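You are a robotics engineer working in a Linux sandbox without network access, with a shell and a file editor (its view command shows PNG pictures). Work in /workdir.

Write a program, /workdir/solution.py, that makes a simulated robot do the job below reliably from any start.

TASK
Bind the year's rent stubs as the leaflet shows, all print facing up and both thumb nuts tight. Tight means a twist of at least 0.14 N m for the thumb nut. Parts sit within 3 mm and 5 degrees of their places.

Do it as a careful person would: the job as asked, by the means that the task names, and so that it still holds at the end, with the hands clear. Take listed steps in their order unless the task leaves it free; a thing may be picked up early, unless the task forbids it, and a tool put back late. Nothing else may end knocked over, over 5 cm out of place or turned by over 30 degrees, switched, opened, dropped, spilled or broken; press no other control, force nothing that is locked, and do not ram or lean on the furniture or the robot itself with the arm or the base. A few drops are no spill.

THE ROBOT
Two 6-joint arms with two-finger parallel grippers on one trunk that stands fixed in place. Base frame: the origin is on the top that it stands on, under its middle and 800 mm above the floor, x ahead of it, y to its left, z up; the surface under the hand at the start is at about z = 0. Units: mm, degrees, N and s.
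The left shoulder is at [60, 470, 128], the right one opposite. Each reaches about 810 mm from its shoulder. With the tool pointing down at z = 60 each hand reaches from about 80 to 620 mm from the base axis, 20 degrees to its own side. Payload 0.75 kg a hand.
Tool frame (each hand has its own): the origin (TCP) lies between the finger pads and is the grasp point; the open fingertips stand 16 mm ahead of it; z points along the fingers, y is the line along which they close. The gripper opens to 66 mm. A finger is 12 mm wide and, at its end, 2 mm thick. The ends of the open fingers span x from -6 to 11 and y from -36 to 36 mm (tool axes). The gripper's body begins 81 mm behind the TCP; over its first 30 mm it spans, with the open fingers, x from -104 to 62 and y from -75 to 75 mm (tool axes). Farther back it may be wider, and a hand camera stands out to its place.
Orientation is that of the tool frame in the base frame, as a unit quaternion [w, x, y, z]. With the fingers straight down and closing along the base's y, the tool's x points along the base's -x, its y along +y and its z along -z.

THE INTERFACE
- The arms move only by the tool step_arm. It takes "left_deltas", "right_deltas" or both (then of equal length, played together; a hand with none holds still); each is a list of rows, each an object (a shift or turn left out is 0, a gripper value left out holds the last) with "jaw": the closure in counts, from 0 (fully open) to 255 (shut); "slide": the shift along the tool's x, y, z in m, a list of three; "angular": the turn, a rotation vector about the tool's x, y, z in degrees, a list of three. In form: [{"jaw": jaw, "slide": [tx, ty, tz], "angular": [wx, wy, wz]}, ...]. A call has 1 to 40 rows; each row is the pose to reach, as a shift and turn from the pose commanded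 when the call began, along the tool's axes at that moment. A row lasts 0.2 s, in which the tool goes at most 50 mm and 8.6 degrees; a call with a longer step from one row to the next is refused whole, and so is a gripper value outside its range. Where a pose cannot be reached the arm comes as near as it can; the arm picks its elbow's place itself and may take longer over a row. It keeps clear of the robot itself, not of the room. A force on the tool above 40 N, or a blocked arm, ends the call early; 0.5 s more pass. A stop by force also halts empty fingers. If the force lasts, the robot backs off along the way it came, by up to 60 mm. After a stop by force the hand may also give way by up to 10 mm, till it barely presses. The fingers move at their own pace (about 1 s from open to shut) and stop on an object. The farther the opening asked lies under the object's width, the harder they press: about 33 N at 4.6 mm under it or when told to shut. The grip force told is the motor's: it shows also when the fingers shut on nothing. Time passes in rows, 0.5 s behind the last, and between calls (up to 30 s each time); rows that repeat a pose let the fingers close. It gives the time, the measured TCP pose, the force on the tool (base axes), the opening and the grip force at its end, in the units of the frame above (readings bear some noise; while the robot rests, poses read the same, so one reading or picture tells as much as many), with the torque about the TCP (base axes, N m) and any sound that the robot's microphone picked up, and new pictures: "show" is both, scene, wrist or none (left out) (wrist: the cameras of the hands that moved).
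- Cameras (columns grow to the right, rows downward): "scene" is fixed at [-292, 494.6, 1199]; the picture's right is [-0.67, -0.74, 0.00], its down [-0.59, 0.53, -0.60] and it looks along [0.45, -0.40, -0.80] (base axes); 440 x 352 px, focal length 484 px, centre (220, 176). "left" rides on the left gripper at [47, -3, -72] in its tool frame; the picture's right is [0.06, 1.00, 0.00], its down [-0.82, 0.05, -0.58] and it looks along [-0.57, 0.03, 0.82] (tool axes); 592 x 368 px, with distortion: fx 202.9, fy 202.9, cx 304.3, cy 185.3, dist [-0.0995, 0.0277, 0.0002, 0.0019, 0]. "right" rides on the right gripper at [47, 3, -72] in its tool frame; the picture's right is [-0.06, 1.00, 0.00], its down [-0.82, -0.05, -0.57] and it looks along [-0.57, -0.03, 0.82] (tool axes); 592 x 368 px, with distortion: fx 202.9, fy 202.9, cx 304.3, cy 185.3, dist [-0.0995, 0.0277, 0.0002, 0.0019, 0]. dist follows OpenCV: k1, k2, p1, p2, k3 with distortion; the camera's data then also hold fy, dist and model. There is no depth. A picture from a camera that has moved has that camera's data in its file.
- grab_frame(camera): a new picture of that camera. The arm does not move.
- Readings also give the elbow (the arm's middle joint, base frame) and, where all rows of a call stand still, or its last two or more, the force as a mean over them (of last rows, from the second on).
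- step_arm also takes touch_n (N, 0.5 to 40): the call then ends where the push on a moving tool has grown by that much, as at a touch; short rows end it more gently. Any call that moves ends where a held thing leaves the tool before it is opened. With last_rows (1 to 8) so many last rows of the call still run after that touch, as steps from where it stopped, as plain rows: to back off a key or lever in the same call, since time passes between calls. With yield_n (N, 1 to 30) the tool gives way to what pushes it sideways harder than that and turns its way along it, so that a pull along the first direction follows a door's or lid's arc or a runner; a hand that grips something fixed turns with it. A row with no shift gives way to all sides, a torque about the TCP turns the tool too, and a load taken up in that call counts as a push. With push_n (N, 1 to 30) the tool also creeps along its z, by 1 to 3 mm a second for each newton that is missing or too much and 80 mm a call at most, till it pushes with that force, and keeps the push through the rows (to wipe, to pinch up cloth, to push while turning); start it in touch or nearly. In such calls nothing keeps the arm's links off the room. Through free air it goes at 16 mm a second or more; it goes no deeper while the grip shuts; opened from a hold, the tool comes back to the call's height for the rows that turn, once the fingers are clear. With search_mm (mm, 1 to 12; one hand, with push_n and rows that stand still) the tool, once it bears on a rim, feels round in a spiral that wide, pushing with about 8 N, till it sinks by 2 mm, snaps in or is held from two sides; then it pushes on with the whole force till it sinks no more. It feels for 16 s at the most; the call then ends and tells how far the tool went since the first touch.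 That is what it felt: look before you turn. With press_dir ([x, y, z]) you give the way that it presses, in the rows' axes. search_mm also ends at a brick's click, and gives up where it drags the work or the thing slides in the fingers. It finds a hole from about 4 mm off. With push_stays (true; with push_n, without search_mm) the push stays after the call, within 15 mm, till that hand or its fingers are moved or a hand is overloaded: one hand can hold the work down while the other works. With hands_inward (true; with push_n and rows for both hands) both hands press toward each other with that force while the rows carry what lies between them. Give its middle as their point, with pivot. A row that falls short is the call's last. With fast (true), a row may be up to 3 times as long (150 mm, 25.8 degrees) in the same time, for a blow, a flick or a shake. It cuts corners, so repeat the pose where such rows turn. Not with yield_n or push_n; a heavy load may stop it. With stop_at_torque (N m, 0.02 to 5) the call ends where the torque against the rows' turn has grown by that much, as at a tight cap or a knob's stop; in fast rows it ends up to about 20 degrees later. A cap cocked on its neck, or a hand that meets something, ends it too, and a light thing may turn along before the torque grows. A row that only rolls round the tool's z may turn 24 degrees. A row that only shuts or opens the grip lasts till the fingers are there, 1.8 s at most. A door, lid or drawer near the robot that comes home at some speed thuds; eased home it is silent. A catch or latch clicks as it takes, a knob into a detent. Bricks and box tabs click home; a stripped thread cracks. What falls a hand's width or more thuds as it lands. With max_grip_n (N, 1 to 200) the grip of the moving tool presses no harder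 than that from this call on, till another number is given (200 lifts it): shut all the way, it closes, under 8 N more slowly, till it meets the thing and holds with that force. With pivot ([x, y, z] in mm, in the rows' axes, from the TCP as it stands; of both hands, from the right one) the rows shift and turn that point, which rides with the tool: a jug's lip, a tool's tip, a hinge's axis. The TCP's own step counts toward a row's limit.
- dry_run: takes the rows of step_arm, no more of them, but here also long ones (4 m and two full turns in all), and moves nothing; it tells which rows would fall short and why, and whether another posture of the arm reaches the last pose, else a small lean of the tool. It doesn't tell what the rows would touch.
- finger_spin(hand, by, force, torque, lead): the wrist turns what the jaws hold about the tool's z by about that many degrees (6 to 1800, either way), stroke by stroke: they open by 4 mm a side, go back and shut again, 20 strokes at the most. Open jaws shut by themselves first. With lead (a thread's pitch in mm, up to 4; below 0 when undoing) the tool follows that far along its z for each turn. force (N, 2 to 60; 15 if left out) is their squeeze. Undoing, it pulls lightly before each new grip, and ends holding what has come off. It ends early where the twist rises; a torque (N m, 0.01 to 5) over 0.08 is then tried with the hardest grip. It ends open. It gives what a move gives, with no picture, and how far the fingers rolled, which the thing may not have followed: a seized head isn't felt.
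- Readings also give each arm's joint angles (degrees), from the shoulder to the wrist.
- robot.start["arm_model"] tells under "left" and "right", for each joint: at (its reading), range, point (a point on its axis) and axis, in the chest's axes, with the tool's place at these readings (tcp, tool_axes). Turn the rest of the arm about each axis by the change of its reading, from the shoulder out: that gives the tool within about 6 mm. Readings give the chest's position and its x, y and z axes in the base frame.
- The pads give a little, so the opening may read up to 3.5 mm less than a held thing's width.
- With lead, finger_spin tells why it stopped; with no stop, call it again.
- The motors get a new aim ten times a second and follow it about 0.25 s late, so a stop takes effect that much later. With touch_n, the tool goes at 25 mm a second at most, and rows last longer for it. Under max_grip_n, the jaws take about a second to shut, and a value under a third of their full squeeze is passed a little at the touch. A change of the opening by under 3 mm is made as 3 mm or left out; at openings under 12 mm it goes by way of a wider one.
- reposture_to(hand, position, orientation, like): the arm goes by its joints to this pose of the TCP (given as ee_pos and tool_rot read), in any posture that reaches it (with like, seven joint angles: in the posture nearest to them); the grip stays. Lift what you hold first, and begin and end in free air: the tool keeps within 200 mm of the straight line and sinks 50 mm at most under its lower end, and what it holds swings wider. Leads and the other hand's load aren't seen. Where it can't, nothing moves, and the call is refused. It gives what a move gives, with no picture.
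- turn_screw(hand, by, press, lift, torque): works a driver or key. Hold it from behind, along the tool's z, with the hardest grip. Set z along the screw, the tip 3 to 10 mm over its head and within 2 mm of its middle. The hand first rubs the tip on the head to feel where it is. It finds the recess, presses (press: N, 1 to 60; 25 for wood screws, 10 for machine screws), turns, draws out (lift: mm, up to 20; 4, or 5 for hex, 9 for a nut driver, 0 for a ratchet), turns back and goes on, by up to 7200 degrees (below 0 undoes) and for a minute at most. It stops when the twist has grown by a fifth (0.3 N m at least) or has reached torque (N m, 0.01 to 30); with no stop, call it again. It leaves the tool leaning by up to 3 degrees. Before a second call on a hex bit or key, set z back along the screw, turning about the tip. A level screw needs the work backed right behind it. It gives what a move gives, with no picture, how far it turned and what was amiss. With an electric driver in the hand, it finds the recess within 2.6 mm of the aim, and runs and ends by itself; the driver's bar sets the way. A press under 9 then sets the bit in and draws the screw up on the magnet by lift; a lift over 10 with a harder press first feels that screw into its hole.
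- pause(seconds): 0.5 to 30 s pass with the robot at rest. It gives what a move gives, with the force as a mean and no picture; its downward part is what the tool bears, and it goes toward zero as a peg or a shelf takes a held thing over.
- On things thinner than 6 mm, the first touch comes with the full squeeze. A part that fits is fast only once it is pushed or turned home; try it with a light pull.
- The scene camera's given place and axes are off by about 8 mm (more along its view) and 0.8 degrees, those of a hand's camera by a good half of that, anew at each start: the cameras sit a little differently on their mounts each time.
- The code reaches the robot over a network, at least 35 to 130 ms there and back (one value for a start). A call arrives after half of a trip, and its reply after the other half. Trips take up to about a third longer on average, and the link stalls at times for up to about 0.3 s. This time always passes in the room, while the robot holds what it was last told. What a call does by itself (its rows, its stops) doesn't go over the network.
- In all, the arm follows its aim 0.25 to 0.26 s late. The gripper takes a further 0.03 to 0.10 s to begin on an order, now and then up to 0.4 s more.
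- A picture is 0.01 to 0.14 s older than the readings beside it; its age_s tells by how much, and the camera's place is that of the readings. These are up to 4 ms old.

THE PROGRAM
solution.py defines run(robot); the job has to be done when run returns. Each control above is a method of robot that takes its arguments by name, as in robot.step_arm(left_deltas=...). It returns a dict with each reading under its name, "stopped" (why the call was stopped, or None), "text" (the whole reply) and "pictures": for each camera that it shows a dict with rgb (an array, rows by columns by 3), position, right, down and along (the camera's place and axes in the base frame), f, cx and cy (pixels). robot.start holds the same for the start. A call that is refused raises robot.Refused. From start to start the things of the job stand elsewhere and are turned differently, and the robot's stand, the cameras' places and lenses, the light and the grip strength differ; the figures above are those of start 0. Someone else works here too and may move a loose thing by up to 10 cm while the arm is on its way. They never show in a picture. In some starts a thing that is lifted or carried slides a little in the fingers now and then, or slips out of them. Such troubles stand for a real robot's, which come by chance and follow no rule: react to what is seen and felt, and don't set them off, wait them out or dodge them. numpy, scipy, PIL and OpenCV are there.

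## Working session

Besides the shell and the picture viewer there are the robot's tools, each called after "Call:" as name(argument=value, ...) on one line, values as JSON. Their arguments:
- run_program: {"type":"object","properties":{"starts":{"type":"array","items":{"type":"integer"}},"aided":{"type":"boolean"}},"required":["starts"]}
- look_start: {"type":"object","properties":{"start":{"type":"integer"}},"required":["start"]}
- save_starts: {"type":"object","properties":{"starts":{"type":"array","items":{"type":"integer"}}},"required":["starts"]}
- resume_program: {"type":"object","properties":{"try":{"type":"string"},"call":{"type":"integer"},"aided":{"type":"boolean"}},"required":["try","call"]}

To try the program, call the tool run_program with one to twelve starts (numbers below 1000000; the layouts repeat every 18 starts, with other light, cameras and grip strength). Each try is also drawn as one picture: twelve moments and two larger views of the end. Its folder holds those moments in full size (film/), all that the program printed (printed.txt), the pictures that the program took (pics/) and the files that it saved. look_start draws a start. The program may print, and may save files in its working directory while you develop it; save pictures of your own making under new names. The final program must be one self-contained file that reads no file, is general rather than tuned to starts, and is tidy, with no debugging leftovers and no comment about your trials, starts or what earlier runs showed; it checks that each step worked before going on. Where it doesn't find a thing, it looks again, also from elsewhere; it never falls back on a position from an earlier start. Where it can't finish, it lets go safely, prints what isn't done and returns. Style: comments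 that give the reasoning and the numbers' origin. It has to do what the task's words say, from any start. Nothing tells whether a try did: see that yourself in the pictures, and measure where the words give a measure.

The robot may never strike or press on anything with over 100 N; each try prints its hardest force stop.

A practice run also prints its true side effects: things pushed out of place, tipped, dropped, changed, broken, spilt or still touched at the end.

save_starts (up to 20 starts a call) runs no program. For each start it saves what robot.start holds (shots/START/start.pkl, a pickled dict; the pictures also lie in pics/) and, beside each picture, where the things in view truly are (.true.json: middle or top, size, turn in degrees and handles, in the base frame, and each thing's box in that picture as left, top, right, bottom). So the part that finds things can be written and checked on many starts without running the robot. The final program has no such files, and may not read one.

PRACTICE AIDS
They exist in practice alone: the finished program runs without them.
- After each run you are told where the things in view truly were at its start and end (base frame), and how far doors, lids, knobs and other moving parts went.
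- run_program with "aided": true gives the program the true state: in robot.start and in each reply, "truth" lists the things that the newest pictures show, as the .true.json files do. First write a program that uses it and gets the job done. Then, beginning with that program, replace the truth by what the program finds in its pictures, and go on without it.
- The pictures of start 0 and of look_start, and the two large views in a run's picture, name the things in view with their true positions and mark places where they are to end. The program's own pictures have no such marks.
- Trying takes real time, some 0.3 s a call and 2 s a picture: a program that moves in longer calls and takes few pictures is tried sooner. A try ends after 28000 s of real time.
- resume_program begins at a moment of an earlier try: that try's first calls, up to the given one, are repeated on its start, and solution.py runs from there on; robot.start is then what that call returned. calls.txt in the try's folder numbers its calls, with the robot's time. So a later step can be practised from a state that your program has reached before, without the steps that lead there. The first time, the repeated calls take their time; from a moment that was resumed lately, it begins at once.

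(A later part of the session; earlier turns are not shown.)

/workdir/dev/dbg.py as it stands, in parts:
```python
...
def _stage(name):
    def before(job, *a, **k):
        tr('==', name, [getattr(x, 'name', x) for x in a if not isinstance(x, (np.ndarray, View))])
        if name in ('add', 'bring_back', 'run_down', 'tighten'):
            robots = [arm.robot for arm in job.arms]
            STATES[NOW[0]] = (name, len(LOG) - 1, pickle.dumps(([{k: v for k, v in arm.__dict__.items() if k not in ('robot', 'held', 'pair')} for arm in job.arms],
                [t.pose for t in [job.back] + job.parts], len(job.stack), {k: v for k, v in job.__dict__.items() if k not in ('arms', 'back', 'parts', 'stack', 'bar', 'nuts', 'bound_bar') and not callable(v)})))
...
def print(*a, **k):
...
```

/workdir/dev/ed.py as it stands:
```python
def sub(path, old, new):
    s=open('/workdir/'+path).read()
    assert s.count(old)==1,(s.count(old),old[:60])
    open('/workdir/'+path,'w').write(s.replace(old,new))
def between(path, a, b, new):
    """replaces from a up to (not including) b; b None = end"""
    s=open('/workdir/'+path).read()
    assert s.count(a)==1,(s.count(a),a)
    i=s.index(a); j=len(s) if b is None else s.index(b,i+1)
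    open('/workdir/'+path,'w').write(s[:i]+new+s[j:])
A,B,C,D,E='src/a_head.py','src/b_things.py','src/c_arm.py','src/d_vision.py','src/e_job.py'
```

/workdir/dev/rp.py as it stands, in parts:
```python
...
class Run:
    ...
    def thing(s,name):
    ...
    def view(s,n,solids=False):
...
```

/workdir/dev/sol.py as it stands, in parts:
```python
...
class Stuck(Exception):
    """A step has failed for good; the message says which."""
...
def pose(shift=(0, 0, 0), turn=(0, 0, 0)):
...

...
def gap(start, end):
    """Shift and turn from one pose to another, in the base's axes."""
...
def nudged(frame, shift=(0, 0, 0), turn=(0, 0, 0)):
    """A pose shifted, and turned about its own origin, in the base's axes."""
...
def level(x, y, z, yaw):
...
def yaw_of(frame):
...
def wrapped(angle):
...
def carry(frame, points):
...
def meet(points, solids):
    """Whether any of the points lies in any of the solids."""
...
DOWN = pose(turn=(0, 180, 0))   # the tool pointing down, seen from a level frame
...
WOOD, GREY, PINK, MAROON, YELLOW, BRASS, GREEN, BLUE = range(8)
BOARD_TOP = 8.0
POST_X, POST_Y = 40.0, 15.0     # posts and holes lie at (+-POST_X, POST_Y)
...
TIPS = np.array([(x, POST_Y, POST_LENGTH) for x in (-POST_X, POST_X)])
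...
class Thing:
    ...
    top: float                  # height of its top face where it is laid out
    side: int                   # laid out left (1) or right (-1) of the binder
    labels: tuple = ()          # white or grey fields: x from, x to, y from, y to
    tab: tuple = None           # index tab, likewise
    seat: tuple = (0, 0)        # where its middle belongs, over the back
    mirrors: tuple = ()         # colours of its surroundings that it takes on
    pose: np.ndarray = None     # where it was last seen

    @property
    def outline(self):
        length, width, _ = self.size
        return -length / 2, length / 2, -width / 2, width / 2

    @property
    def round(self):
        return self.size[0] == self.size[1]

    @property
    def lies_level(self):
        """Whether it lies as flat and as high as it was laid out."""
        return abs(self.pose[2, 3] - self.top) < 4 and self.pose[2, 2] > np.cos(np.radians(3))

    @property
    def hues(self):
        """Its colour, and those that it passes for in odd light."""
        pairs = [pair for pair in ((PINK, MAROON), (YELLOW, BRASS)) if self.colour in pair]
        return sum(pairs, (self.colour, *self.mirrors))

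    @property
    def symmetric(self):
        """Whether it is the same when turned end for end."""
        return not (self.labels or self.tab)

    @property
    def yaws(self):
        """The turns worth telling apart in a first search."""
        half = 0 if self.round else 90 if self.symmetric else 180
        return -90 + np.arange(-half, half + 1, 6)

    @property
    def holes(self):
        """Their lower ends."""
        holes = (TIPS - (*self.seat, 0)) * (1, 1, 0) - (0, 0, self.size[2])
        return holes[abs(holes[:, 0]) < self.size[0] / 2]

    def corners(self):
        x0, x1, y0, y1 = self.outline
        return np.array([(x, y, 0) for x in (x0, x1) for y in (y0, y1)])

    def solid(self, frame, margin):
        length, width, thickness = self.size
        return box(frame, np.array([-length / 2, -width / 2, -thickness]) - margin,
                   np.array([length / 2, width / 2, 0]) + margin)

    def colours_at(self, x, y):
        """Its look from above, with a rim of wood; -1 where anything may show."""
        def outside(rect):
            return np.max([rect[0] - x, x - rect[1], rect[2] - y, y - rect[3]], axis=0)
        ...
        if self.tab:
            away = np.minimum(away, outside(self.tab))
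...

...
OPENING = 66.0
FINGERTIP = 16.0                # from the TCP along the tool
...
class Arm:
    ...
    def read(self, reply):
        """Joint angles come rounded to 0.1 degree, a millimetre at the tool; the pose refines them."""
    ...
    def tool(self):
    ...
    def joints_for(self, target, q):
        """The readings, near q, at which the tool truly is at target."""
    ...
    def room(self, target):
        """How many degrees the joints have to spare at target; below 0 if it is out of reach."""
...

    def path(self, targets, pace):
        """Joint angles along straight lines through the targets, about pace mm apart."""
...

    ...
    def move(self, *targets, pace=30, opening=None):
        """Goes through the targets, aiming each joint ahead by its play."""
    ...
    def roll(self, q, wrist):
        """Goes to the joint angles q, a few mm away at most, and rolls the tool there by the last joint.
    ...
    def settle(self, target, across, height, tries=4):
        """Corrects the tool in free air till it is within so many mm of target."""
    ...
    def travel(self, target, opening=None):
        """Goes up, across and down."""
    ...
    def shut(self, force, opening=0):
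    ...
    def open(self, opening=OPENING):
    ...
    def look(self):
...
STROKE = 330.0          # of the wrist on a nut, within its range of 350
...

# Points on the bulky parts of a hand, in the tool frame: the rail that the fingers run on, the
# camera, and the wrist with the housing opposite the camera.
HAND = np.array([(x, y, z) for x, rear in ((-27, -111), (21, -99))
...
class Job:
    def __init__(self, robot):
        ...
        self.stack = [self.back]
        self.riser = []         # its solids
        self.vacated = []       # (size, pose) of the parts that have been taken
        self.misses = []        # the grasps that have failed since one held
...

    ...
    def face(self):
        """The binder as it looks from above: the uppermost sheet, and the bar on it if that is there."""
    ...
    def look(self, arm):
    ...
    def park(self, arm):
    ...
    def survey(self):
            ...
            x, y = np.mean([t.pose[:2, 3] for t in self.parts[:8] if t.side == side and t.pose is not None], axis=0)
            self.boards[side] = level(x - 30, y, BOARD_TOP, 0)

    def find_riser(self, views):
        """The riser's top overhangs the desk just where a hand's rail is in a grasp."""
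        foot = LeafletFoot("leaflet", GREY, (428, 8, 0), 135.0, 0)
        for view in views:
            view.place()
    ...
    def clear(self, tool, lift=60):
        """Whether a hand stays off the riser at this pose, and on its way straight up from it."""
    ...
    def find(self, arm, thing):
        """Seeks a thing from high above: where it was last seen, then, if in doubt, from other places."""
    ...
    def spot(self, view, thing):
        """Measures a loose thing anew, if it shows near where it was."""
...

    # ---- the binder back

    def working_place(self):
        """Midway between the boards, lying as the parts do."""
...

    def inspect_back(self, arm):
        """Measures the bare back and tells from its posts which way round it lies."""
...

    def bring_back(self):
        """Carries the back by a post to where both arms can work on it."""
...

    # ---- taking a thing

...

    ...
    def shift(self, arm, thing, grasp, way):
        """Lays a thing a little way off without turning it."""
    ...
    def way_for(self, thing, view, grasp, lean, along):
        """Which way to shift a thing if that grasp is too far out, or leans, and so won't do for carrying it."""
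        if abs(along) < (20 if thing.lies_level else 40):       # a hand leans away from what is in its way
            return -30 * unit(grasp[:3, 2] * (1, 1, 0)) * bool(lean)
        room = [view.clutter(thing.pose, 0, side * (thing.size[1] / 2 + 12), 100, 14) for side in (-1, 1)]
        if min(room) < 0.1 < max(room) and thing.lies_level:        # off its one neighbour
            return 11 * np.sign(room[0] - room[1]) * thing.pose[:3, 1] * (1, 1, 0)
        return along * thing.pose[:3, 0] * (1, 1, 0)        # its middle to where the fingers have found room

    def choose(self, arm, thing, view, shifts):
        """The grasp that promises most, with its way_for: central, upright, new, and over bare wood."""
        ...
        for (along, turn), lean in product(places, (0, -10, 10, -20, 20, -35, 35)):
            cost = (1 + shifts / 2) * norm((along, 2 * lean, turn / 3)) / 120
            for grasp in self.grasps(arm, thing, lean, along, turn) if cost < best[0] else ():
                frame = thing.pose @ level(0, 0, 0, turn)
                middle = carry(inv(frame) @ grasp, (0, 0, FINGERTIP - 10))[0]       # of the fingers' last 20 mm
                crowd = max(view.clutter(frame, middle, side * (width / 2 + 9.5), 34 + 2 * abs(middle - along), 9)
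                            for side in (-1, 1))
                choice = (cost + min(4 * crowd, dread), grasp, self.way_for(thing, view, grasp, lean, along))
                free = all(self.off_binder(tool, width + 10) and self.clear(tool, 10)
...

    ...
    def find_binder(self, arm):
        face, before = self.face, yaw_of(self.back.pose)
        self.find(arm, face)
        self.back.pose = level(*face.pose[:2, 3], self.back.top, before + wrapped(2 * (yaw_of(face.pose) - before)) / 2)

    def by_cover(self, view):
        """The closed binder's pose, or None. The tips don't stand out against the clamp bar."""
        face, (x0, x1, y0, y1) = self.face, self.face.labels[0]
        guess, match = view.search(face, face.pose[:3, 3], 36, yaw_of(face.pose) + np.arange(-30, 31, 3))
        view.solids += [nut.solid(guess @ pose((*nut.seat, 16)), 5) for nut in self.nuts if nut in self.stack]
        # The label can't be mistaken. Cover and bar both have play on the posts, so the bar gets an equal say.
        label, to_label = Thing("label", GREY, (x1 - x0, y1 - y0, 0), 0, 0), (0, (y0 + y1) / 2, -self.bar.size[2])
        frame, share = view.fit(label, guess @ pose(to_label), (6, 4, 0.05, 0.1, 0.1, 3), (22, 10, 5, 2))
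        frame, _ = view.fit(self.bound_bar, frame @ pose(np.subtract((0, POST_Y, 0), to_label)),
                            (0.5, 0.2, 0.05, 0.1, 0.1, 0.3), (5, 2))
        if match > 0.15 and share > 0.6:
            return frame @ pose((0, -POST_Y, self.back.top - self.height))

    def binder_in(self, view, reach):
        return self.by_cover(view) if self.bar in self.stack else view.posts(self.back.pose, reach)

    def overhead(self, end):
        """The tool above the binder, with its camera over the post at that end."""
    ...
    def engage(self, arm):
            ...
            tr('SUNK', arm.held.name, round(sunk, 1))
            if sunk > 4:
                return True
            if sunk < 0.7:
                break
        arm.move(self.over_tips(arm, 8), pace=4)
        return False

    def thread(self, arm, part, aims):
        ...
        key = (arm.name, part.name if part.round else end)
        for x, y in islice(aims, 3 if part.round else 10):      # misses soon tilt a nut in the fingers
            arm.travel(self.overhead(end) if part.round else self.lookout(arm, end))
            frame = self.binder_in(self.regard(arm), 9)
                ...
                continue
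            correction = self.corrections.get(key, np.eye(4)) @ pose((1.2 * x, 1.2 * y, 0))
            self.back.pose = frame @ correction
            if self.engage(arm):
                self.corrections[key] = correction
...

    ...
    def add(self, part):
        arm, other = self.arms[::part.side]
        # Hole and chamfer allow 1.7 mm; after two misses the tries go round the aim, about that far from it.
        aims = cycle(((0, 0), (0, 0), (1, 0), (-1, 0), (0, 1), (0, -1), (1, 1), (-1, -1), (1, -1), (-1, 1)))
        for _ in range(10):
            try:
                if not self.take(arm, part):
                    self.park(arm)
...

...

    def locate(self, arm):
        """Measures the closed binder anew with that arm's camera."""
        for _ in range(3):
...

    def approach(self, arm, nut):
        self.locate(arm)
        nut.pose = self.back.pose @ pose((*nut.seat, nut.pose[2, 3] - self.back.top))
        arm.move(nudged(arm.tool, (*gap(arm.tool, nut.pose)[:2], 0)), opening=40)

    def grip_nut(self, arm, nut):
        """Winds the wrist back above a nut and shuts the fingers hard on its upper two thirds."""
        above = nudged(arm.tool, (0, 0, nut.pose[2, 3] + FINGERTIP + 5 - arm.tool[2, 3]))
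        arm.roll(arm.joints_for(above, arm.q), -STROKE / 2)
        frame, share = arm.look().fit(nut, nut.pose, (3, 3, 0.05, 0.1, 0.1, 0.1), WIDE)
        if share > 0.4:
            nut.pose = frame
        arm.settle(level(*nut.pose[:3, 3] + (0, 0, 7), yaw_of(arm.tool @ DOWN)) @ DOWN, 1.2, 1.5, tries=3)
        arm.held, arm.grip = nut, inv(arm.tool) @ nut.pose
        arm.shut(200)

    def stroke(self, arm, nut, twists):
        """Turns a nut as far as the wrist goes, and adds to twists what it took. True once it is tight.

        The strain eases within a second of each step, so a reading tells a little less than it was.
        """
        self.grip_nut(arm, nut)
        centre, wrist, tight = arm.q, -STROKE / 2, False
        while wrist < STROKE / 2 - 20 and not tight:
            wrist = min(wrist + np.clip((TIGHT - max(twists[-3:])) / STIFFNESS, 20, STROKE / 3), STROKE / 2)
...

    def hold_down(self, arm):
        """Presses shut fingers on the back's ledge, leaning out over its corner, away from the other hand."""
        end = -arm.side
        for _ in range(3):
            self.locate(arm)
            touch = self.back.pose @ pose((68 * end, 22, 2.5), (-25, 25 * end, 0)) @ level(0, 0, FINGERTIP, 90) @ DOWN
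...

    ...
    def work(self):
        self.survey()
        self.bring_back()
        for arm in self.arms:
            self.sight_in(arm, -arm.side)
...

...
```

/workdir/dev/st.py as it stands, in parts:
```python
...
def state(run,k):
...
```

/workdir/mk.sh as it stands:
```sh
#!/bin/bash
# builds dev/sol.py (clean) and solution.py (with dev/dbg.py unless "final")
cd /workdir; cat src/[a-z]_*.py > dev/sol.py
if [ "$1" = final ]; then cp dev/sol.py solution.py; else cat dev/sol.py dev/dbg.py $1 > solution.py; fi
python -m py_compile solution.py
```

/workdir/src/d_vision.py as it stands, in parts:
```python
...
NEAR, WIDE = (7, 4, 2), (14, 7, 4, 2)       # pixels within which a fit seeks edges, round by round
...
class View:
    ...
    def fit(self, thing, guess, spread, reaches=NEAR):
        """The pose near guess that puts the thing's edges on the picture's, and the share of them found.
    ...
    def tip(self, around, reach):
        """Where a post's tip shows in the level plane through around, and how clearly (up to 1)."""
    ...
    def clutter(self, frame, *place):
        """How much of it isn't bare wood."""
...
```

```bash
cd /workdir
python - <<'E'
import sys; sys.path.insert(0,'dev')
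from ed import *
# --- nut grip height
between(E,'    def grip_nut(self','    def stroke(self','''    def grip_nut(self, arm, nut):
        """Winds the wrist back above a nut and shuts the fingers hard on the upper 8 mm of its head."""
        above = nudged(arm.tool, (0, 0, nut.pose[2, 3] + FINGERTIP + 5 - arm.tool[2, 3]))
        arm.roll(arm.joints_for(above, arm.q), -STROKE / 2)
        frame, share = arm.look().fit(nut, nut.pose, (3, 3, 0.05, 0.1, 0.1, 0.1), WIDE)
        if share > 0.4:
            nut.pose = frame
        grasp = level(*nut.pose[:3, 3] + (0, 0, FINGERTIP - 8), yaw_of(arm.tool @ DOWN)) @ DOWN
        for _ in range(5):
            arm.settle(grasp, 1.2, 1.5, tries=3)
            arm.held, arm.grip = nut, inv(arm.tool) @ nut.pose
            arm.shut(200)
            # The jolt may let the hand sink. 6 mm lower, the fingertips would turn the clamp bar instead.
            if abs(gap(grasp, arm.tool)[2]) < 2.5:
                return
            arm.open(40)
        raise Dropped

''')
# --- by_cover: true mean of label and bar
between(E,'        # The label can\'t be mistaken.','    def binder_in','''        label, to_label = Thing("label", GREY, (x1 - x0, y1 - y0, 0), 0, 0), (0, (y0 + y1) / 2, -self.bar.size[2])
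        frame, share = view.fit(label, guess @ pose(to_label), (6, 4, 0.05, 0.1, 0.1, 3), (22, 10, 5, 2))
        if match < 0.15 or share < 0.6:
            return None
        # The label can't be mistaken. Cover and bar both have 0.75 mm of play on the posts, so each has half a say.
        frame = frame @ pose(np.subtract((0, POST_Y, 0), to_label))
        bar, _ = view.fit(self.bound_bar, frame, (2, 1, 0.05, 0.1, 0.1, 1), (6, 4, 2))
        way = (gap(frame, bar) / 2).clip(-1, 1)
        return nudged(frame, way[:3], way[3:]) @ pose((0, -POST_Y, self.back.top - self.height))

''')
sub(E,'''        face, before = self.face, yaw_of(self.back.pose)
        self.find(arm, face)
        self.back.pose = level(*face.pose[:2, 3], self.back.top, before + wrapped(2 * (yaw_of(face.pose) - before)) / 2)
''','''        face, before = self.face, yaw_of(self.back.pose)
        self.find(arm, face)
        turn = yaw_of(face.pose) - before
        if not face.labels:     # it looks much the same end for end
            turn = wrapped(2 * turn) / 2
        self.back.pose = level(*face.pose[:2, 3], self.back.top, before + turn)
''')
# --- askew
sub(C,'''    def path(self, targets, pace):''','''    @property
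    def askew(self):
        """Whether what it holds has tilted too far to go over a post. A nut's tilt only shows as a shift."""
        return abs(self.grip[0, 3]) > 4 if self.held.round else self.grip[2, 2] > -np.cos(np.radians(12))

    def path(self, targets, pace):''')
sub(E,'''            if sunk > 4:
                return True
            if sunk < 0.7:
                break
''','''            if sunk < 0.7 or arm.askew:
                break
            if sunk > 4:
                return True
''')
sub(E,'''        for x, y in islice(aims, 3 if part.round else 10):      # misses soon tilt a nut in the fingers
''','''        for x, y in islice(aims, len(AIMS)):
''')
sub(E,'''pose((1.2 * x, 1.2 * y, 0))
            self.back.pose = frame @ correction
''','''pose((x * end, y, 0))
            self.back.pose = frame @ correction
            if arm.askew or self.strayed:
                break
''')
sub(E,'''        # Hole and chamfer allow 1.7 mm; after two misses the tries go round the aim, about that far from it.
        aims = cycle(((0, 0), (0, 0), (1, 0), (-1, 0), (0, 1), (0, -1), (1, 1), (-1, -1), (1, -1), (-1, 1)))
        for _ in range(10):
            try:
''','''        aims = cycle(AIMS)
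        for _ in range(10):
            self.fetch_binder()
            try:
''')
sub(E,'''
# Points on the bulky parts''','''
# A post's chamfer finds a hole from 1.7 mm off, a nut's bore from 1.3. After a miss the aim is shifted about that
# far: first along the binder toward the camera, whose slanted view of a held part errs most that way; then across.
AIMS = [(0, 0), (0.6, 0), (1.8, 0), (-1.2, 0), (0, 1.2), (0, -1.2), *product((1.5, -1.2), (1.2, -1.2))]

# Points on the bulky parts''')
# --- cards on cards
sub(E,'''        if abs(along) < (20 if thing.lies_level else 40):       # a hand leans away from what is in its way
''','''        laid_out = thing.size[2] > 5 and thing.lies_level       # a card on another card still lies level
        if abs(along) < (20 if laid_out else 40):               # a hand leans away from what is in its way
''')
sub(E,'''        if min(room) < 0.1 < max(room) and thing.lies_level:        # off its one neighbour
''','''        if min(room) < 0.1 < max(room) and laid_out:            # off its one neighbour
''')
sub(E,'''    def choose(self, arm''','''    def overlap(self, thing, along):
        """How much of a card's width, so far along it, lies on other parts, which the fingers would take along."""
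        others = [part.solid(part.pose, 3) for part in self.parts
                  if part not in (thing, *self.stack) and part.pose is not None and not part.round]
        points = carry(thing.pose, list(product((along - 7, along + 7), (-22, 0, 22), (-4,))))
        return np.mean([meet(point[None], others) for point in points])

    def choose(self, arm''')
sub(E,'''norm((along, 2 * lean, turn / 3)) / 120
''','''norm((along, 2 * lean, turn / 3)) / 120 + 3 * self.overlap(thing, along) ** 2
''')
# --- the binder can be fetched at any stage
between(E,'    def inspect_back(self','    # ---- taking a thing','''    @property
    def strayed(self):
        """Whether the binder is too far from its working place for one of the arms."""
        way = gap(self.back.pose, self.place)
        return norm(way[:2]) > 35 or abs(way[5]) > 20

    def by_back(self, view):
        """The bare back's pose, or None. Its posts tell which way round it lies."""
        back = self.back
        if self.spot(view, back):
            return max((level(*back.pose[:2, 3], back.top, yaw_of(back.pose) + turn) for turn in (0, 180)),
                       key=lambda frame: sum(view.tip(tip, 3)[1] for tip in carry(frame, TIPS)))

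    def locate(self, arm):
        """Measures the binder anew with that arm's camera."""
        for _ in range(3):
            x, y = self.back.pose[:2, 3]
            bare = self.stack == [self.back]
            arm.travel(level(min(x - 15, 300), y, 170, 0) @ DOWN if bare else self.overhead(-arm.side), opening=OPENING)
            frame = self.by_back(arm.look()) if bare else self.binder_in(arm.look(), 9)
            if frame is not None:
                self.back.pose = frame
                return
            self.find_binder(arm)
        raise Stuck("the binder couldn't be measured")

    def fetch_binder(self):
        """Brings the binder to its working place: the bare back is carried by a post, a stack slid by its sides."""
        back = self.back
        if self.stack == [back]:
            width, lift, holds = 5, 14, [level(x, y, 38, yaw) for x, y, _ in TIPS for yaw in range(0, 360, 30)]
        else:
            width, lift, holds = 52, 0, [level(0, 0, max(self.height - 6, 26), yaw) for yaw in (0, 180)]
        arm = self.arms[int(back.pose[1, 3] < 0)]
        for _ in range(6):
            self.locate(arm)
            way = gap(back.pose, self.place)
            if norm(way[:2]) < 20 and abs(way[5]) < 12:
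                return self.park(arm)
            plans = []
            for turn in (way[5], way[5] / 2):
                route = [level(*(back.pose[:2, 3] + share * way[:2]), 0, yaw_of(back.pose) + share * turn)
                         for share in np.linspace(0, 1, 6)]
                for hold in holds:
                    tools = [frame @ hold @ DOWN for frame in route]
                    if all(self.clear(tool) for tool in tools):
                        plans.append((min(arm.room(tool) for tool in tools), tools, route[-1]))
                # Poses 36 degrees apart at most: 20 to spare at each means the roll never meets its end.
                plans = [plan for plan in plans if plan[0] > 20]
                if plans:
                    break
            else:
                raise Stuck("the binder is out of reach")
            _, tools, end = max(plans, key=lambda plan: plan[0])
            arm.travel(tools[0], opening=width + 35)
            arm.settle(tools[0], 2, 2)
            arm.shut(40 if lift else 15)
            if -3 < arm.width - width < 2:
                arm.move(*[nudged(tool, (0, 0, lift)) for tool in tools], tools[-1], pace=22)
                back.pose = nudged(end, (0, 0, back.top))
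            arm.open(width + 35)
        raise Stuck("the binder couldn't be brought within reach of both hands")

''')
between(E,'''    def locate(self, arm):
        """Measures the closed''','    def approach(self','')
sub(E,'''            self.fetch_binder()
            try:
                if not self.take''','''            if self.strayed:
                self.park(arm)
                self.fetch_binder()
            try:
                if not self.take''')
sub(E,'''            self.locate(arm)
            touch =''','''            self.locate(arm)
            if self.strayed:
                self.park(arm)
                self.fetch_binder()
                continue
            touch =''')
sub(E,'''        end = -arm.side
        for _ in range(3):
''','''        end = -arm.side
        for _ in range(5):
''')
sub(E,'''        self.bring_back()
''','''        self.fetch_binder()
''')
sub(E,'''            self.boards[side] = level(x - 30, y, BOARD_TOP, 0)
''','''            self.boards[side] = level(x - 30, y, BOARD_TOP, 0)
        self.place = self.working_place()
        if self.back.pose is None:
            self.find(self.arms[0], self.back)
            self.park(self.arms[0])
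''')
sub(E,'''        self.riser = []         # its solids
''','''        self.place = None       # where the binder is worked on
        self.riser = []         # its solids
''')
sub(E,'    # ---- the binder back\n','    # ---- placing the binder\n')
s=open('dev/dbg.py').read().replace("'bring_back'","'fetch_binder'").replace("if name != 'fetch_binder': job.bring_back = lambda: None","""if name != 'fetch_binder':
        def once(): del job.fetch_binder
        job.fetch_binder = once""")
open('dev/dbg.py','w').write(s)
E
./mk.sh; grep -n "bring_back\|inspect_back" -r src dev/*.py | grep -v "dev/resume\|dev/src" | cut -c1-120; cat dev/st.py; cat dev/x2.py
```

```text
dev/x3.py:19:    job.survey(); job.bring_back(); arm, other = job.arms; job.sight_in(arm, -1); job.park(arm)
import sys; sys.path.insert(0,'/workdir/dev')
from rp import *
import __main__
def state(run,k):
    R=Run(run); job=R.job
    name,call,blob=list(R.S.values())[k]
    class U(pickle.Unpickler):
        def find_class(s,m,n):
            return getattr(sol,n) if hasattr(sol,n) and not m.startswith('numpy') else super().find_class(m,n)
    import io
    arms,poses,n,rest=U(io.BytesIO(blob)).load()
    for arm,d in zip(job.arms,arms): arm.__dict__.update(d)
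    for th,p in zip([job.back]+job.parts,poses): th.pose=p
    job.stack=([job.back]+job.parts)[:n]; job.__dict__.update(rest)
    return R,job
if __name__=='__main__':
  for run in ('028_start1','028_start2','028_start9','028_start14'):
    R,job=state(run,1)
    for t in job.parts[4:6]:
        arm=job.arms[int(t.side<0)]
        print(run,t.name,p6(t.pose), 'normal',len(job.grasps(arm,t)), 'riser d', (job.riser[0]@np.r_[t.pose[:3,3],1])[1])
        for lean in (30,35,40,45,50,55,60,65):
            depth = TIP_HEIGHT - t.top + 3 * abs(np.sin(np.radians(lean)))
            gs = [t.pose @ level(0, 0, depth, yaw + 90 - 90 * arm.side) @ DOWN @ pose(turn=(0, lean, 0)) @ pose((0, 0, -FINGERTIP)) for yaw in (0, 180)]
            print('  ',lean,[(('in' if arm.side*g[1,2]>0 else 'out'),round(arm.room(g)),job.clear(g,10),job.clear(g,0)) for g in gs])
# induced drops
import random
_RNG = random.Random(); _DUE = {}; _DONE = set()
_oldregard = Job.regard
def _regard(job, arm):
    if arm.held.name not in _DONE and arm.held.name not in _DUE: _DUE[arm.held.name] = _RNG.uniform(0.15, 1.0)
    return _oldregard(job, arm)
Job.regard = _regard
_oldstep = Arm.step
def _step(arm, rows, **o):
    if arm.held and arm.held.name in _DUE and len(rows) > 5:
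        name = arm.held.name; k = max(1, int(_DUE.pop(name) * len(rows)) - 1); _DONE.add(name)
        rows = [dict(r) for r in (rows + [rows[-1]] * 2)[:k + 2]]; rows[k]['jaw'] = jaw_for(arm.held.size[1] + 6)
        tr('INDUCED left the tool', name, k)
        origin = arm._origin
        arm.call("step_arm", **{arm.name + "_deltas": rows})
        arm.aim, arm.aim_known = arm.aim_for(arm.q, 0), False
        raise Dropped
    return _oldstep(arm, rows, **o)
Arm.step = _step; Arm._origin = None
_oldadd = Job.add
def _add(job, part):
    t0 = len(LOG)
    try: _oldadd(job, part)
    except Stuck as e:
        print('FAILED', e); job.give_up(); part.pose = None; job.misses.clear()
Job.add = _add
Job.tighten = lambda *a: None
```

```bash
cd /workdir && python - <<'E'
import sys; sys.path.insert(0,'dev')
from ed import *
sub(E,'''            arm.open(40)
        raise Dropped
''','''            arm.open(40)
        raise Stuck(f"the {nut.name} couldn't be gripped")
''')
E
sed -i 's/bring_back/fetch_binder/' dev/x3.py; ./mk.sh; python - <<'E'
import sys; sys.path.insert(0,'/workdir/dev')
from st import *
import sol; sol.tr=print
R,job=state('037_start22',2); v=R.view(35); arm=job.arms[1]; t=job.parts[1]; t.pose=v.rec['ops'][-1][3][0]
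print([ (a,job.overlap(t,a).round(2)) for a in (-50,-38,-24,0,12,24,38,50)])
t0=time.time(); job.choose(arm,t,v,0); print(time.time()-t0)
E
```

```text
[(-50, np.float64(0.5)), (-38, np.float64(0.67)), (-24, np.float64(0.67)), (0, np.float64(0.83)), (12, np.float64(1.0)), (24, np.float64(1.0)), (38, np.float64(0.5)), (50, np.float64(0.5))]
CHOICE 0 0 0 0.74 4.08 [0. 0. 0.]
CHOICE -12 0 0 0.97 3.43 [0. 0. 0.]
CHOICE 38 0 0 0.36 2.52 [0. 0. 0.]
CHOICE 38 0 -10 0.33 2.44 [-15.19  25.87   0.  ]
0.6393406391143799
```

```bash
cd /workdir && python - <<'E'
import sys; sys.path.insert(0,'dev')
from ed import *
sub(E,'''                crowd = max(view.clutter(frame, middle, side * (width / 2 + 9.5), 34 + 2 * abs(middle - along), 9)
                            for side in (-1, 1))
''','''                span = 34 + 2 * abs(middle - along)
                crowd = max(view.clutter(frame, middle, side * (width / 2 + 9.5), span, 9) for side in (-1, 1)) * span / 34
''')
E
cat > dev/x4.py <<'E'
# the binder is slid away twice: after the yellow divider and after the nuts are on
_oldadd4 = Job.add
def _add4(job, part):
    _oldadd4(job, part)
    if part.name in ('yellow divider', 'left thumb nut'):
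        place = job.place
        job.place = nudged(place, (-25, 0, 0), (0, 0, -50 if 'nut' in part.name else 30))
        job.fetch_binder(); job.place = place
_oldrun4 = run
def run(robot):
    if int(robot.start['left_ee_pos'][0] * 10) % 4 == 0: Job.add = _add4; print('X4')
    _oldrun4(robot)
E
./mk.sh dev/x4.py
```

```text
(no output)
```

Call:
run_program(starts=[19,20,21,23,24,25,101,112])

```text
start 19: the program ran to its end; ended at 818 s after 514 calls; force stops 0; side effects: none; picture: runs/039_start19/film.png
truly, at the start (base frame, mm): binder back middle [304.0, -2.0, 37.0], turned 0.0 degrees; stub block middle [390.0, 352.0, 14.0], turned -87.0 degrees; divider middle [433.0, -292.0, 16.0], turned -85.0 degrees; stub block middle [313.0, 212.0, 14.0], turned -87.0 degrees; divider middle [339.0, -163.0, 16.0], turned -85.0 degrees; stub block middle [396.0, 216.0, 14.0], turned -87.0 degrees; divider middle [422.0, -156.0, 16.0], turned -85.0 degrees; stub block middle [300.0, 388.0, 14.0], turned -111.0 degrees; divider middle [350.0, -298.0, 16.0], turned -85.0 degrees; binder cover middle [256.0, -165.0, 17.0], turned -85.0 degrees; clamp bar middle [224.0, 345.0, 17.0], turned -87.0 degrees; thumb nut middle [229.0, 245.0, 15.0], turned -87.0 degrees; thumb nut middle [231.0, 190.0, 15.0], turned -87.0 degrees; stub board middle [310.0, 278.0, 8.0], turned -87.0 degrees; divider board middle [344.0, -228.0, 8.0], turned -85.0 degrees; binder leaflet middle [622.0, 68.0, 268.0], turned -90.0 degrees
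truly, at the end (base frame, mm): binder back middle [200.0, 20.0, 37.0], turned -89.0 degrees; stub block middle [200.0, 20.0, 11.0], turned -89.0 degrees; divider middle [199.0, 15.0, 18.0], turned -88.0 degrees; stub block middle [200.0, 20.0, 24.0], turned -88.0 degrees; divider middle [200.0, 15.0, 30.0], turned -89.0 degrees; stub block middle [201.0, 20.0, 36.0], turned -89.0 degrees; divider middle [200.0, 16.0, 42.0], turned -88.0 degrees; stub block middle [200.0, 19.0, 49.0], turned -88.0 degrees; divider middle [200.0, 14.0, 55.0], turned -88.0 degrees; binder cover middle [201.0, 19.0, 57.0], turned -88.0 degrees; clamp bar middle [216.0, 20.0, 61.0], turned -88.0 degrees; thumb nut middle [216.0, -20.0, 70.0], turned -173.0 degrees; thumb nut middle [214.0, 60.0, 70.0], turned -162.0 degrees; stub board middle [307.0, 279.0, 8.0], turned -87.0 degrees; divider board middle [344.0, -228.0, 8.0], turned -85.0 degrees; receipt pad middle [294.0, -536.0, 3.0], turned -84.0 degrees
truly, parts that move: postage label printer print button slides from 0 (shut) to 2 (open) mm: -0 at the start, -0 to -0 on the way, -0 at the end; punch waste drawer slides from 0 (shut) to 120 (open) mm: 0 at the start, 0 to 0 on the way, 0 at the end; top left bench drawer slides from 0 (shut) to 450 (open) mm: 0 at the start, 0 to 0 on the way, 0 at the end
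The stubs are bound and both thumb nuts are tight.
cpu 42

start 20: the program ran to its end; ended at 990 s after 623 calls; force stops 0; side effects: none; picture: runs/039_start20/film.png
truly, at the start (base frame, mm): binder back middle [242.0, 22.0, 37.0], turned -21.0 degrees; stub block middle [371.0, 331.0, 14.0], turned -91.0 degrees; divider middle [322.0, -321.0, 16.0], turned -98.0 degrees; stub block middle [286.0, 196.0, 14.0], turned -91.0 degrees; divider middle [259.0, -174.0, 16.0], turned -98.0 degrees; stub block middle [369.0, 195.0, 14.0], turned -91.0 degrees; divider middle [341.0, -186.0, 16.0], turned -98.0 degrees; stub block middle [288.0, 332.0, 14.0], turned -91.0 degrees; divider middle [240.0, -309.0, 16.0], turned -98.0 degrees; binder cover middle [177.0, -158.0, 17.0], turned -98.0 degrees; clamp bar middle [205.0, 333.0, 17.0], turned -91.0 degrees; thumb nut middle [230.0, 235.0, 15.0], turned 99.0 degrees; thumb nut middle [210.0, 170.0, 15.0], turned 115.0 degrees; stub board middle [287.0, 262.0, 8.0], turned -91.0 degrees; binder leaflet middle [571.0, 37.0, 268.0], turned -88.0 degrees; divider board middle [249.0, -239.0, 8.0], turned -98.0 degrees
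truly, at the end (base frame, mm): binder back middle [196.0, 18.0, 37.0], turned -100.0 degrees; stub block middle [196.0, 18.0, 11.0], turned -101.0 degrees; divider middle [195.0, 14.0, 18.0], turned -101.0 degrees; stub block middle [196.0, 18.0, 24.0], turned -100.0 degrees; divider middle [195.0, 13.0, 30.0], turned -100.0 degrees; stub block middle [196.0, 19.0, 36.0], turned -99.0 degrees; divider middle [195.0, 13.0, 42.0], turned -99.0 degrees; stub block middle [196.0, 18.0, 49.0], turned -99.0 degrees; divider middle [196.0, 15.0, 55.0], turned -99.0 degrees; binder cover middle [196.0, 19.0, 57.0], turned -99.0 degrees; clamp bar middle [211.0, 17.0, 60.0], turned -99.0 degrees; thumb nut middle [204.0, -24.0, 70.0], turned -44.0 degrees; thumb nut middle [218.0, 55.0, 69.0], turned -55.0 degrees; stub board middle [287.0, 262.0, 8.0], turned -91.0 degrees; divider board middle [249.0, -239.0, 8.0], turned -98.0 degrees; receipt pad middle [223.0, -550.0, 3.0], turned -88.0 degrees
truly, parts that move: postage label printer print button slides from 0 (shut) to 2 (open) mm: -0 at the start, -0 to -0 on the way, -0 at the end; punch waste drawer slides from 0 (shut) to 120 (open) mm: 0 at the start, 0 to 0 on the way, 0 at the end
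X4
The stubs are bound and both thumb nuts are tight.
cpu 36

start 21: the program ran to its end; ended at 913 s after 573 calls; force stops 0; side effects: none; picture: runs/039_start21/film.png
truly, at the start (base frame, mm): binder back middle [265.0, 52.0, 37.0], turned 5.0 degrees; stub block middle [347.0, 363.0, 14.0], turned -84.0 degrees; divider middle [404.0, -258.0, 16.0], turned -79.0 degrees; stub block middle [280.0, 218.0, 14.0], turned -84.0 degrees; divider middle [296.0, -140.0, 16.0], turned -79.0 degrees; stub block middle [362.0, 228.0, 14.0], turned -84.0 degrees; divider middle [378.0, -124.0, 16.0], turned -79.0 degrees; stub block middle [264.0, 354.0, 14.0], turned -84.0 degrees; divider middle [322.0, -274.0, 16.0], turned -79.0 degrees; binder cover middle [214.0, -152.0, 17.0], turned -79.0 degrees; clamp bar middle [182.0, 344.0, 17.0], turned -84.0 degrees; thumb nut middle [193.0, 245.0, 15.0], turned -84.0 degrees; thumb nut middle [220.0, 179.0, 15.0], turned 3.0 degrees; binder leaflet middle [603.0, 101.0, 268.0], turned -85.0 degrees; stub board middle [272.0, 284.0, 8.0], turned -84.0 degrees; divider board middle [309.0, -204.0, 8.0], turned -79.0 degrees
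truly, at the end (base frame, mm): binder back middle [204.0, 26.0, 37.0], turned -86.0 degrees; stub block middle [204.0, 26.0, 11.0], turned -87.0 degrees; divider middle [204.0, 22.0, 18.0], turned -87.0 degrees; stub block middle [203.0, 28.0, 24.0], turned -86.0 degrees; divider middle [204.0, 22.0, 30.0], turned -84.0 degrees; stub block middle [204.0, 27.0, 36.0], turned -84.0 degrees; divider middle [204.0, 22.0, 42.0], turned -85.0 degrees; stub block middle [204.0, 27.0, 49.0], turned -85.0 degrees; divider middle [204.0, 22.0, 55.0], turned -85.0 degrees; binder cover middle [204.0, 27.0, 57.0], turned -85.0 degrees; clamp bar middle [219.0, 28.0, 60.0], turned -85.0 degrees; thumb nut middle [216.0, 67.0, 69.0], turned 94.0 degrees; thumb nut middle [222.0, -12.0, 70.0], turned -96.0 degrees; stub board middle [272.0, 284.0, 8.0], turned -84.0 degrees; divider board middle [309.0, -204.0, 8.0], turned -79.0 degrees; receipt pad middle [311.0, -530.0, 3.0], turned -81.0 degrees
truly, parts that move: punch waste drawer slides from 0 (shut) to 120 (open) mm: 0 at the start, 0 to 0 on the way, 0 at the end; postage label printer print button slides from 0 (shut) to 2 (open) mm: -0 at the start, -0 to -0 on the way, -0 at the end
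X4
The stubs are bound and both thumb nuts are tight.
cpu 36

start 23: the program ran to its end; ended at 869 s after 547 calls; force stops 0; side effects: none; picture: runs/039_start23/film.png
truly, at the start (base frame, mm): binder back middle [281.0, 8.0, 37.0], turned 154.0 degrees; stub block middle [380.0, 332.0, 14.0], turned -88.0 degrees; divider middle [416.0, -287.0, 16.0], turned -82.0 degrees; stub block middle [301.0, 193.0, 14.0], turned -88.0 degrees; divider middle [315.0, -164.0, 16.0], turned -82.0 degrees; stub block middle [384.0, 196.0, 14.0], turned -88.0 degrees; divider middle [397.0, -152.0, 16.0], turned -82.0 degrees; stub block middle [293.0, 374.0, 14.0], turned -68.0 degrees; divider middle [334.0, -299.0, 16.0], turned -82.0 degrees; binder cover middle [232.0, -171.0, 17.0], turned -82.0 degrees; clamp bar middle [214.0, 326.0, 17.0], turned -88.0 degrees; thumb nut middle [217.0, 226.0, 15.0], turned -88.0 degrees; thumb nut middle [224.0, 184.0, 15.0], turned 56.0 degrees; stub board middle [299.0, 259.0, 8.0], turned -88.0 degrees; divider board middle [324.0, -229.0, 8.0], turned -82.0 degrees; binder leaflet middle [626.0, 46.0, 268.0], turned -92.0 degrees
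truly, at the end (base frame, mm): binder back middle [201.0, 11.0, 37.0], turned -86.0 degrees; stub block middle [201.0, 11.0, 11.0], turned -86.0 degrees; divider middle [201.0, 6.0, 18.0], turned -86.0 degrees; stub block middle [201.0, 10.0, 24.0], turned -86.0 degrees; divider middle [200.0, 7.0, 30.0], turned -86.0 degrees; stub block middle [201.0, 10.0, 36.0], turned -87.0 degrees; divider middle [201.0, 6.0, 42.0], turned -86.0 degrees; stub block middle [201.0, 10.0, 49.0], turned -87.0 degrees; divider middle [202.0, 7.0, 55.0], turned -86.0 degrees; binder cover middle [202.0, 12.0, 57.0], turned -86.0 degrees; clamp bar middle [215.0, 12.0, 61.0], turned -86.0 degrees; thumb nut middle [213.0, 51.0, 70.0], turned -170.0 degrees; thumb nut middle [218.0, -28.0, 70.0], turned -1.0 degrees; stub board middle [298.0, 259.0, 8.0], turned -88.0 degrees; divider board middle [324.0, -229.0, 8.0], turned -82.0 degrees; receipt pad middle [272.0, -555.0, 3.0], turned -85.0 degrees
truly, parts that move: punch waste drawer slides from 0 (shut) to 120 (open) mm: 0 at the start, 0 to 0 on the way, 0 at the end; postage label printer print button slides from 0 (shut) to 2 (open) mm: -0 at the start, -0 to -0 on the way, -0 at the end; label roll lid turns from 0 (shut) to 100 (open) degrees: -0 at the start, -0 to -0 on the way, -0 at the end; calculator one key slides from 0 (shut) to 2 (open) mm: -0 at the start, -0 to -0 on the way, -0 at the end
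The stubs are bound and both thumb nuts are tight.
cpu 36

start 24: the program ran to its end; ended at 1069 s after 648 calls; force stops 0; side effects: none; picture: runs/039_start24/film.png
truly, at the start (base frame, mm): binder back middle [276.0, 47.0, 37.0], turned -30.0 degrees; stub block middle [397.0, 349.0, 14.0], turned -92.0 degrees; divider middle [346.0, -292.0, 16.0], turned -94.0 degrees; stub block middle [308.0, 216.0, 14.0], turned -92.0 degrees; divider middle [273.0, -151.0, 16.0], turned -94.0 degrees; stub block middle [391.0, 213.0, 14.0], turned -92.0 degrees; divider middle [356.0, -157.0, 16.0], turned -94.0 degrees; stub block middle [314.0, 352.0, 14.0], turned -92.0 degrees; divider middle [263.0, -286.0, 16.0], turned -94.0 degrees; binder cover middle [191.0, -140.0, 17.0], turned -94.0 degrees; clamp bar middle [231.0, 356.0, 17.0], turned -92.0 degrees; thumb nut middle [249.0, 274.0, 15.0], turned -12.0 degrees; thumb nut middle [254.0, 204.0, 15.0], turned 43.0 degrees; stub board middle [311.0, 282.0, 8.0], turned -92.0 degrees; divider board middle [268.0, -216.0, 8.0], turned -94.0 degrees; binder leaflet middle [623.0, 36.0, 268.0], turned -91.0 degrees
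truly, at the end (base frame, mm): binder back middle [198.0, 41.0, 37.0], turned -95.0 degrees; stub block middle [197.0, 41.0, 11.0], turned -95.0 degrees; divider middle [197.0, 36.0, 18.0], turned -95.0 degrees; stub block middle [198.0, 41.0, 24.0], turned -95.0 degrees; divider middle [198.0, 36.0, 30.0], turned -95.0 degrees; stub block middle [197.0, 42.0, 36.0], turned -95.0 degrees; divider middle [197.0, 36.0, 42.0], turned -95.0 degrees; stub block middle [198.0, 40.0, 49.0], turned -95.0 degrees; divider middle [197.0, 36.0, 55.0], turned -95.0 degrees; binder cover middle [198.0, 40.0, 57.0], turned -95.0 degrees; clamp bar middle [212.0, 40.0, 61.0], turned -95.0 degrees; thumb nut middle [209.0, 0.0, 70.0], turned -111.0 degrees; thumb nut middle [216.0, 79.0, 70.0], turned -25.0 degrees; stub board middle [308.0, 283.0, 8.0], turned -91.0 degrees; divider board middle [268.0, -216.0, 8.0], turned -94.0 degrees; receipt pad middle [227.0, -528.0, 3.0], turned -89.0 degrees
truly, parts that move: postage label printer print button slides from 0 (shut) to 2 (open) mm: -0 at the start, -0 to -0 on the way, -0 at the end; punch waste drawer slides from 0 (shut) to 120 (open) mm: 0 at the start, 0 to 0 on the way, 0 at the end; top left bench drawer slides from 0 (shut) to 450 (open) mm: 0 at the start, 0 to 0 on the way, 0 at the end
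The stubs are bound and both thumb nuts are tight.
cpu 43

start 25: the program ran to its end; ended at 1747 s after 729 calls; force stops 0; side effects: none; picture: runs/039_start25/film.png
truly, at the start (base frame, mm): binder back middle [273.0, -45.0, 37.0], turned 150.0 degrees; stub block middle [388.0, 295.0, 14.0], turned -90.0 degrees; divider middle [367.0, -361.0, 16.0], turned -90.0 degrees; stub block middle [305.0, 159.0, 14.0], turned -90.0 degrees; divider middle [284.0, -225.0, 16.0], turned -90.0 degrees; stub block middle [388.0, 159.0, 14.0], turned -90.0 degrees; divider middle [367.0, -225.0, 16.0], turned -90.0 degrees; stub block middle [305.0, 295.0, 14.0], turned -90.0 degrees; divider middle [284.0, -361.0, 16.0], turned -90.0 degrees; binder cover middle [201.0, -220.0, 17.0], turned -90.0 degrees; clamp bar middle [222.0, 295.0, 17.0], turned -90.0 degrees; thumb nut middle [222.0, 195.0, 15.0], turned -90.0 degrees; thumb nut middle [222.0, 140.0, 15.0], turned -90.0 degrees; divider board middle [284.0, -290.0, 8.0], turned -90.0 degrees; postage label printer print button middle [571.0, -386.0, 97.0], slid to -0.0 (shut 0.0, open 2.0); binder leaflet middle [625.0, -16.0, 268.0], turned -93.0 degrees
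truly, at the end (base frame, mm): binder back middle [204.0, -34.0, 37.0], turned -90.0 degrees; stub block middle [204.0, -35.0, 12.0], turned -89.0 degrees; divider middle [204.0, -39.0, 18.0], turned -90.0 degrees; stub block middle [203.0, -34.0, 24.0], turned -89.0 degrees; divider middle [203.0, -39.0, 30.0], turned -90.0 degrees; stub block middle [202.0, -35.0, 72.0], turned -87.0 degrees; divider middle [363.0, -228.0, 16.0], turned -90.0 degrees; stub block middle [305.0, 295.0, 14.0], turned -90.0 degrees; divider middle [284.0, -361.0, 16.0], turned -90.0 degrees; binder cover middle [201.0, -220.0, 17.0], turned -90.0 degrees; clamp bar middle [222.0, 295.0, 17.0], turned -90.0 degrees; thumb nut middle [222.0, 195.0, 15.0], turned -90.0 degrees; thumb nut middle [222.0, 140.0, 15.0], turned -90.0 degrees; divider board middle [284.0, -290.0, 8.0], turned -90.0 degrees; stub board middle [305.0, 225.0, 8.0], turned -90.0 degrees; receipt pad middle [254.0, -588.0, 3.0], turned -87.0 degrees
truly, parts that move: postage label printer print button slides from 0 (shut) to 2 (open) mm: -0 at the start, -0 to -0 on the way, -0 at the end; punch waste drawer slides from 0 (shut) to 120 (open) mm: 0 at the start, 0 to 0 on the way, 0 at the end
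Stopped: the green divider couldn't be brought over the posts. Not done: green divider, blue stub block, blue divider, cover, clamp bar, right thumb nut, left thumb nut, tightening the thumb nuts.
cpu 99

start 101: the program ran to its end; ended at 869 s after 553 calls; force stops 0; side effects: none; picture: runs/039_start101/film.png
truly, at the start (base frame, mm): binder back middle [244.0, 16.0, 37.0], turned 150.0 degrees; stub block middle [366.0, 348.0, 14.0], turned -88.0 degrees; divider middle [414.0, -285.0, 16.0], turned -78.0 degrees; stub block middle [287.0, 209.0, 14.0], turned -88.0 degrees; divider middle [305.0, -169.0, 16.0], turned -78.0 degrees; stub block middle [370.0, 212.0, 14.0], turned -88.0 degrees; divider middle [386.0, -152.0, 16.0], turned -78.0 degrees; stub block middle [283.0, 345.0, 14.0], turned -88.0 degrees; divider middle [332.0, -302.0, 16.0], turned -78.0 degrees; binder cover middle [223.0, -181.0, 17.0], turned -78.0 degrees; clamp bar middle [200.0, 343.0, 17.0], turned -88.0 degrees; thumb nut middle [203.0, 243.0, 15.0], turned -88.0 degrees; thumb nut middle [220.0, 181.0, 15.0], turned -40.0 degrees; stub board middle [285.0, 275.0, 8.0], turned -88.0 degrees; binder leaflet middle [606.0, 39.0, 268.0], turned -87.0 degrees; leaflet riser middle [587.0, 37.0, 68.0], turned -87.0 degrees
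truly, at the end (base frame, mm): binder back middle [199.0, 12.0, 37.0], turned -84.0 degrees; stub block middle [200.0, 11.0, 11.0], turned -83.0 degrees; divider middle [199.0, 7.0, 18.0], turned -84.0 degrees; stub block middle [199.0, 11.0, 24.0], turned -84.0 degrees; divider middle [200.0, 7.0, 30.0], turned -84.0 degrees; stub block middle [199.0, 12.0, 36.0], turned -84.0 degrees; divider middle [200.0, 7.0, 42.0], turned -84.0 degrees; stub block middle [200.0, 11.0, 49.0], turned -84.0 degrees; divider middle [200.0, 7.0, 55.0], turned -84.0 degrees; binder cover middle [199.0, 12.0, 57.0], turned -84.0 degrees; clamp bar middle [214.0, 14.0, 61.0], turned -83.0 degrees; thumb nut middle [218.0, -27.0, 70.0], turned 180.0 degrees; thumb nut middle [210.0, 53.0, 70.0], turned -142.0 degrees; stub board middle [285.0, 275.0, 8.0], turned -88.0 degrees; divider board middle [318.0, -233.0, 8.0], turned -78.0 degrees; receipt pad middle [257.0, -539.0, 3.0], turned -85.0 degrees
truly, parts that move: punch waste drawer slides from 0 (shut) to 120 (open) mm: 0 at the start, 0 to 0 on the way, 0 at the end; top left bench drawer slides from 0 (shut) to 450 (open) mm: 0 at the start, 0 to 0 on the way, 0 at the end; postage label printer print button slides from 0 (shut) to 2 (open) mm: -0 at the start, -0 to -0 on the way, -0 at the end; label roll lid turns from 0 (shut) to 100 (open) degrees: -0 at the start, -0 to -0 on the way, -0 at the end
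The stubs are bound and both thumb nuts are tight.
cpu 35

start 112: the program ran to its end; ended at 1097 s after 690 calls; force stops 0; side effects: none; picture: runs/039_start112/film.png
truly, at the start (base frame, mm): binder back middle [268.0, 31.0, 37.0], turned 122.0 degrees; stub block middle [369.0, 341.0, 14.0], turned -87.0 degrees; divider middle [401.0, -276.0, 16.0], turned -81.0 degrees; stub block middle [293.0, 201.0, 14.0], turned -87.0 degrees; divider middle [298.0, -154.0, 16.0], turned -81.0 degrees; stub block middle [376.0, 205.0, 14.0], turned -87.0 degrees; divider middle [380.0, -141.0, 16.0], turned -81.0 degrees; stub block middle [261.0, 387.0, 14.0], turned 84.0 degrees; divider middle [319.0, -289.0, 16.0], turned -81.0 degrees; binder cover middle [215.0, -163.0, 17.0], turned -81.0 degrees; clamp bar middle [204.0, 334.0, 17.0], turned -87.0 degrees; thumb nut middle [208.0, 234.0, 15.0], turned -87.0 degrees; thumb nut middle [211.0, 179.0, 15.0], turned -87.0 degrees; divider board middle [308.0, -219.0, 8.0], turned -81.0 degrees; stub board middle [290.0, 267.0, 8.0], turned -87.0 degrees; binder leaflet middle [618.0, 66.0, 268.0], turned -87.0 degrees
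truly, at the end (base frame, mm): binder back middle [203.0, 21.0, 37.0], turned -93.0 degrees; stub block middle [204.0, 22.0, 11.0], turned -93.0 degrees; divider middle [202.0, 16.0, 18.0], turned -93.0 degrees; stub block middle [203.0, 22.0, 24.0], turned -94.0 degrees; divider middle [203.0, 16.0, 30.0], turned -93.0 degrees; stub block middle [203.0, 20.0, 36.0], turned -94.0 degrees; divider middle [202.0, 16.0, 42.0], turned -93.0 degrees; stub block middle [203.0, 22.0, 49.0], turned -93.0 degrees; divider middle [204.0, 17.0, 55.0], turned -93.0 degrees; binder cover middle [203.0, 21.0, 57.0], turned -93.0 degrees; clamp bar middle [218.0, 20.0, 61.0], turned -93.0 degrees; thumb nut middle [216.0, -20.0, 70.0], turned 156.0 degrees; thumb nut middle [220.0, 60.0, 70.0], turned 135.0 degrees; stub board middle [290.0, 267.0, 8.0], turned -87.0 degrees; divider board middle [308.0, -219.0, 8.0], turned -81.0 degrees; receipt pad middle [274.0, -547.0, 3.0], turned -84.0 degrees
truly, parts that move: postage label printer print button slides from 0 (shut) to 2 (open) mm: -0 at the start, -0 to -0 on the way, -0 at the end; punch waste drawer slides from 0 (shut) to 120 (open) mm: 0 at the start, 0 to 0 on the way, 0 at the end; top left bench drawer slides from 0 (shut) to 450 (open) mm: 0 at the start, 0 to 0 on the way, 0 at the end
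The stubs are bound and both thumb nuts are tight.
cpu 45
```

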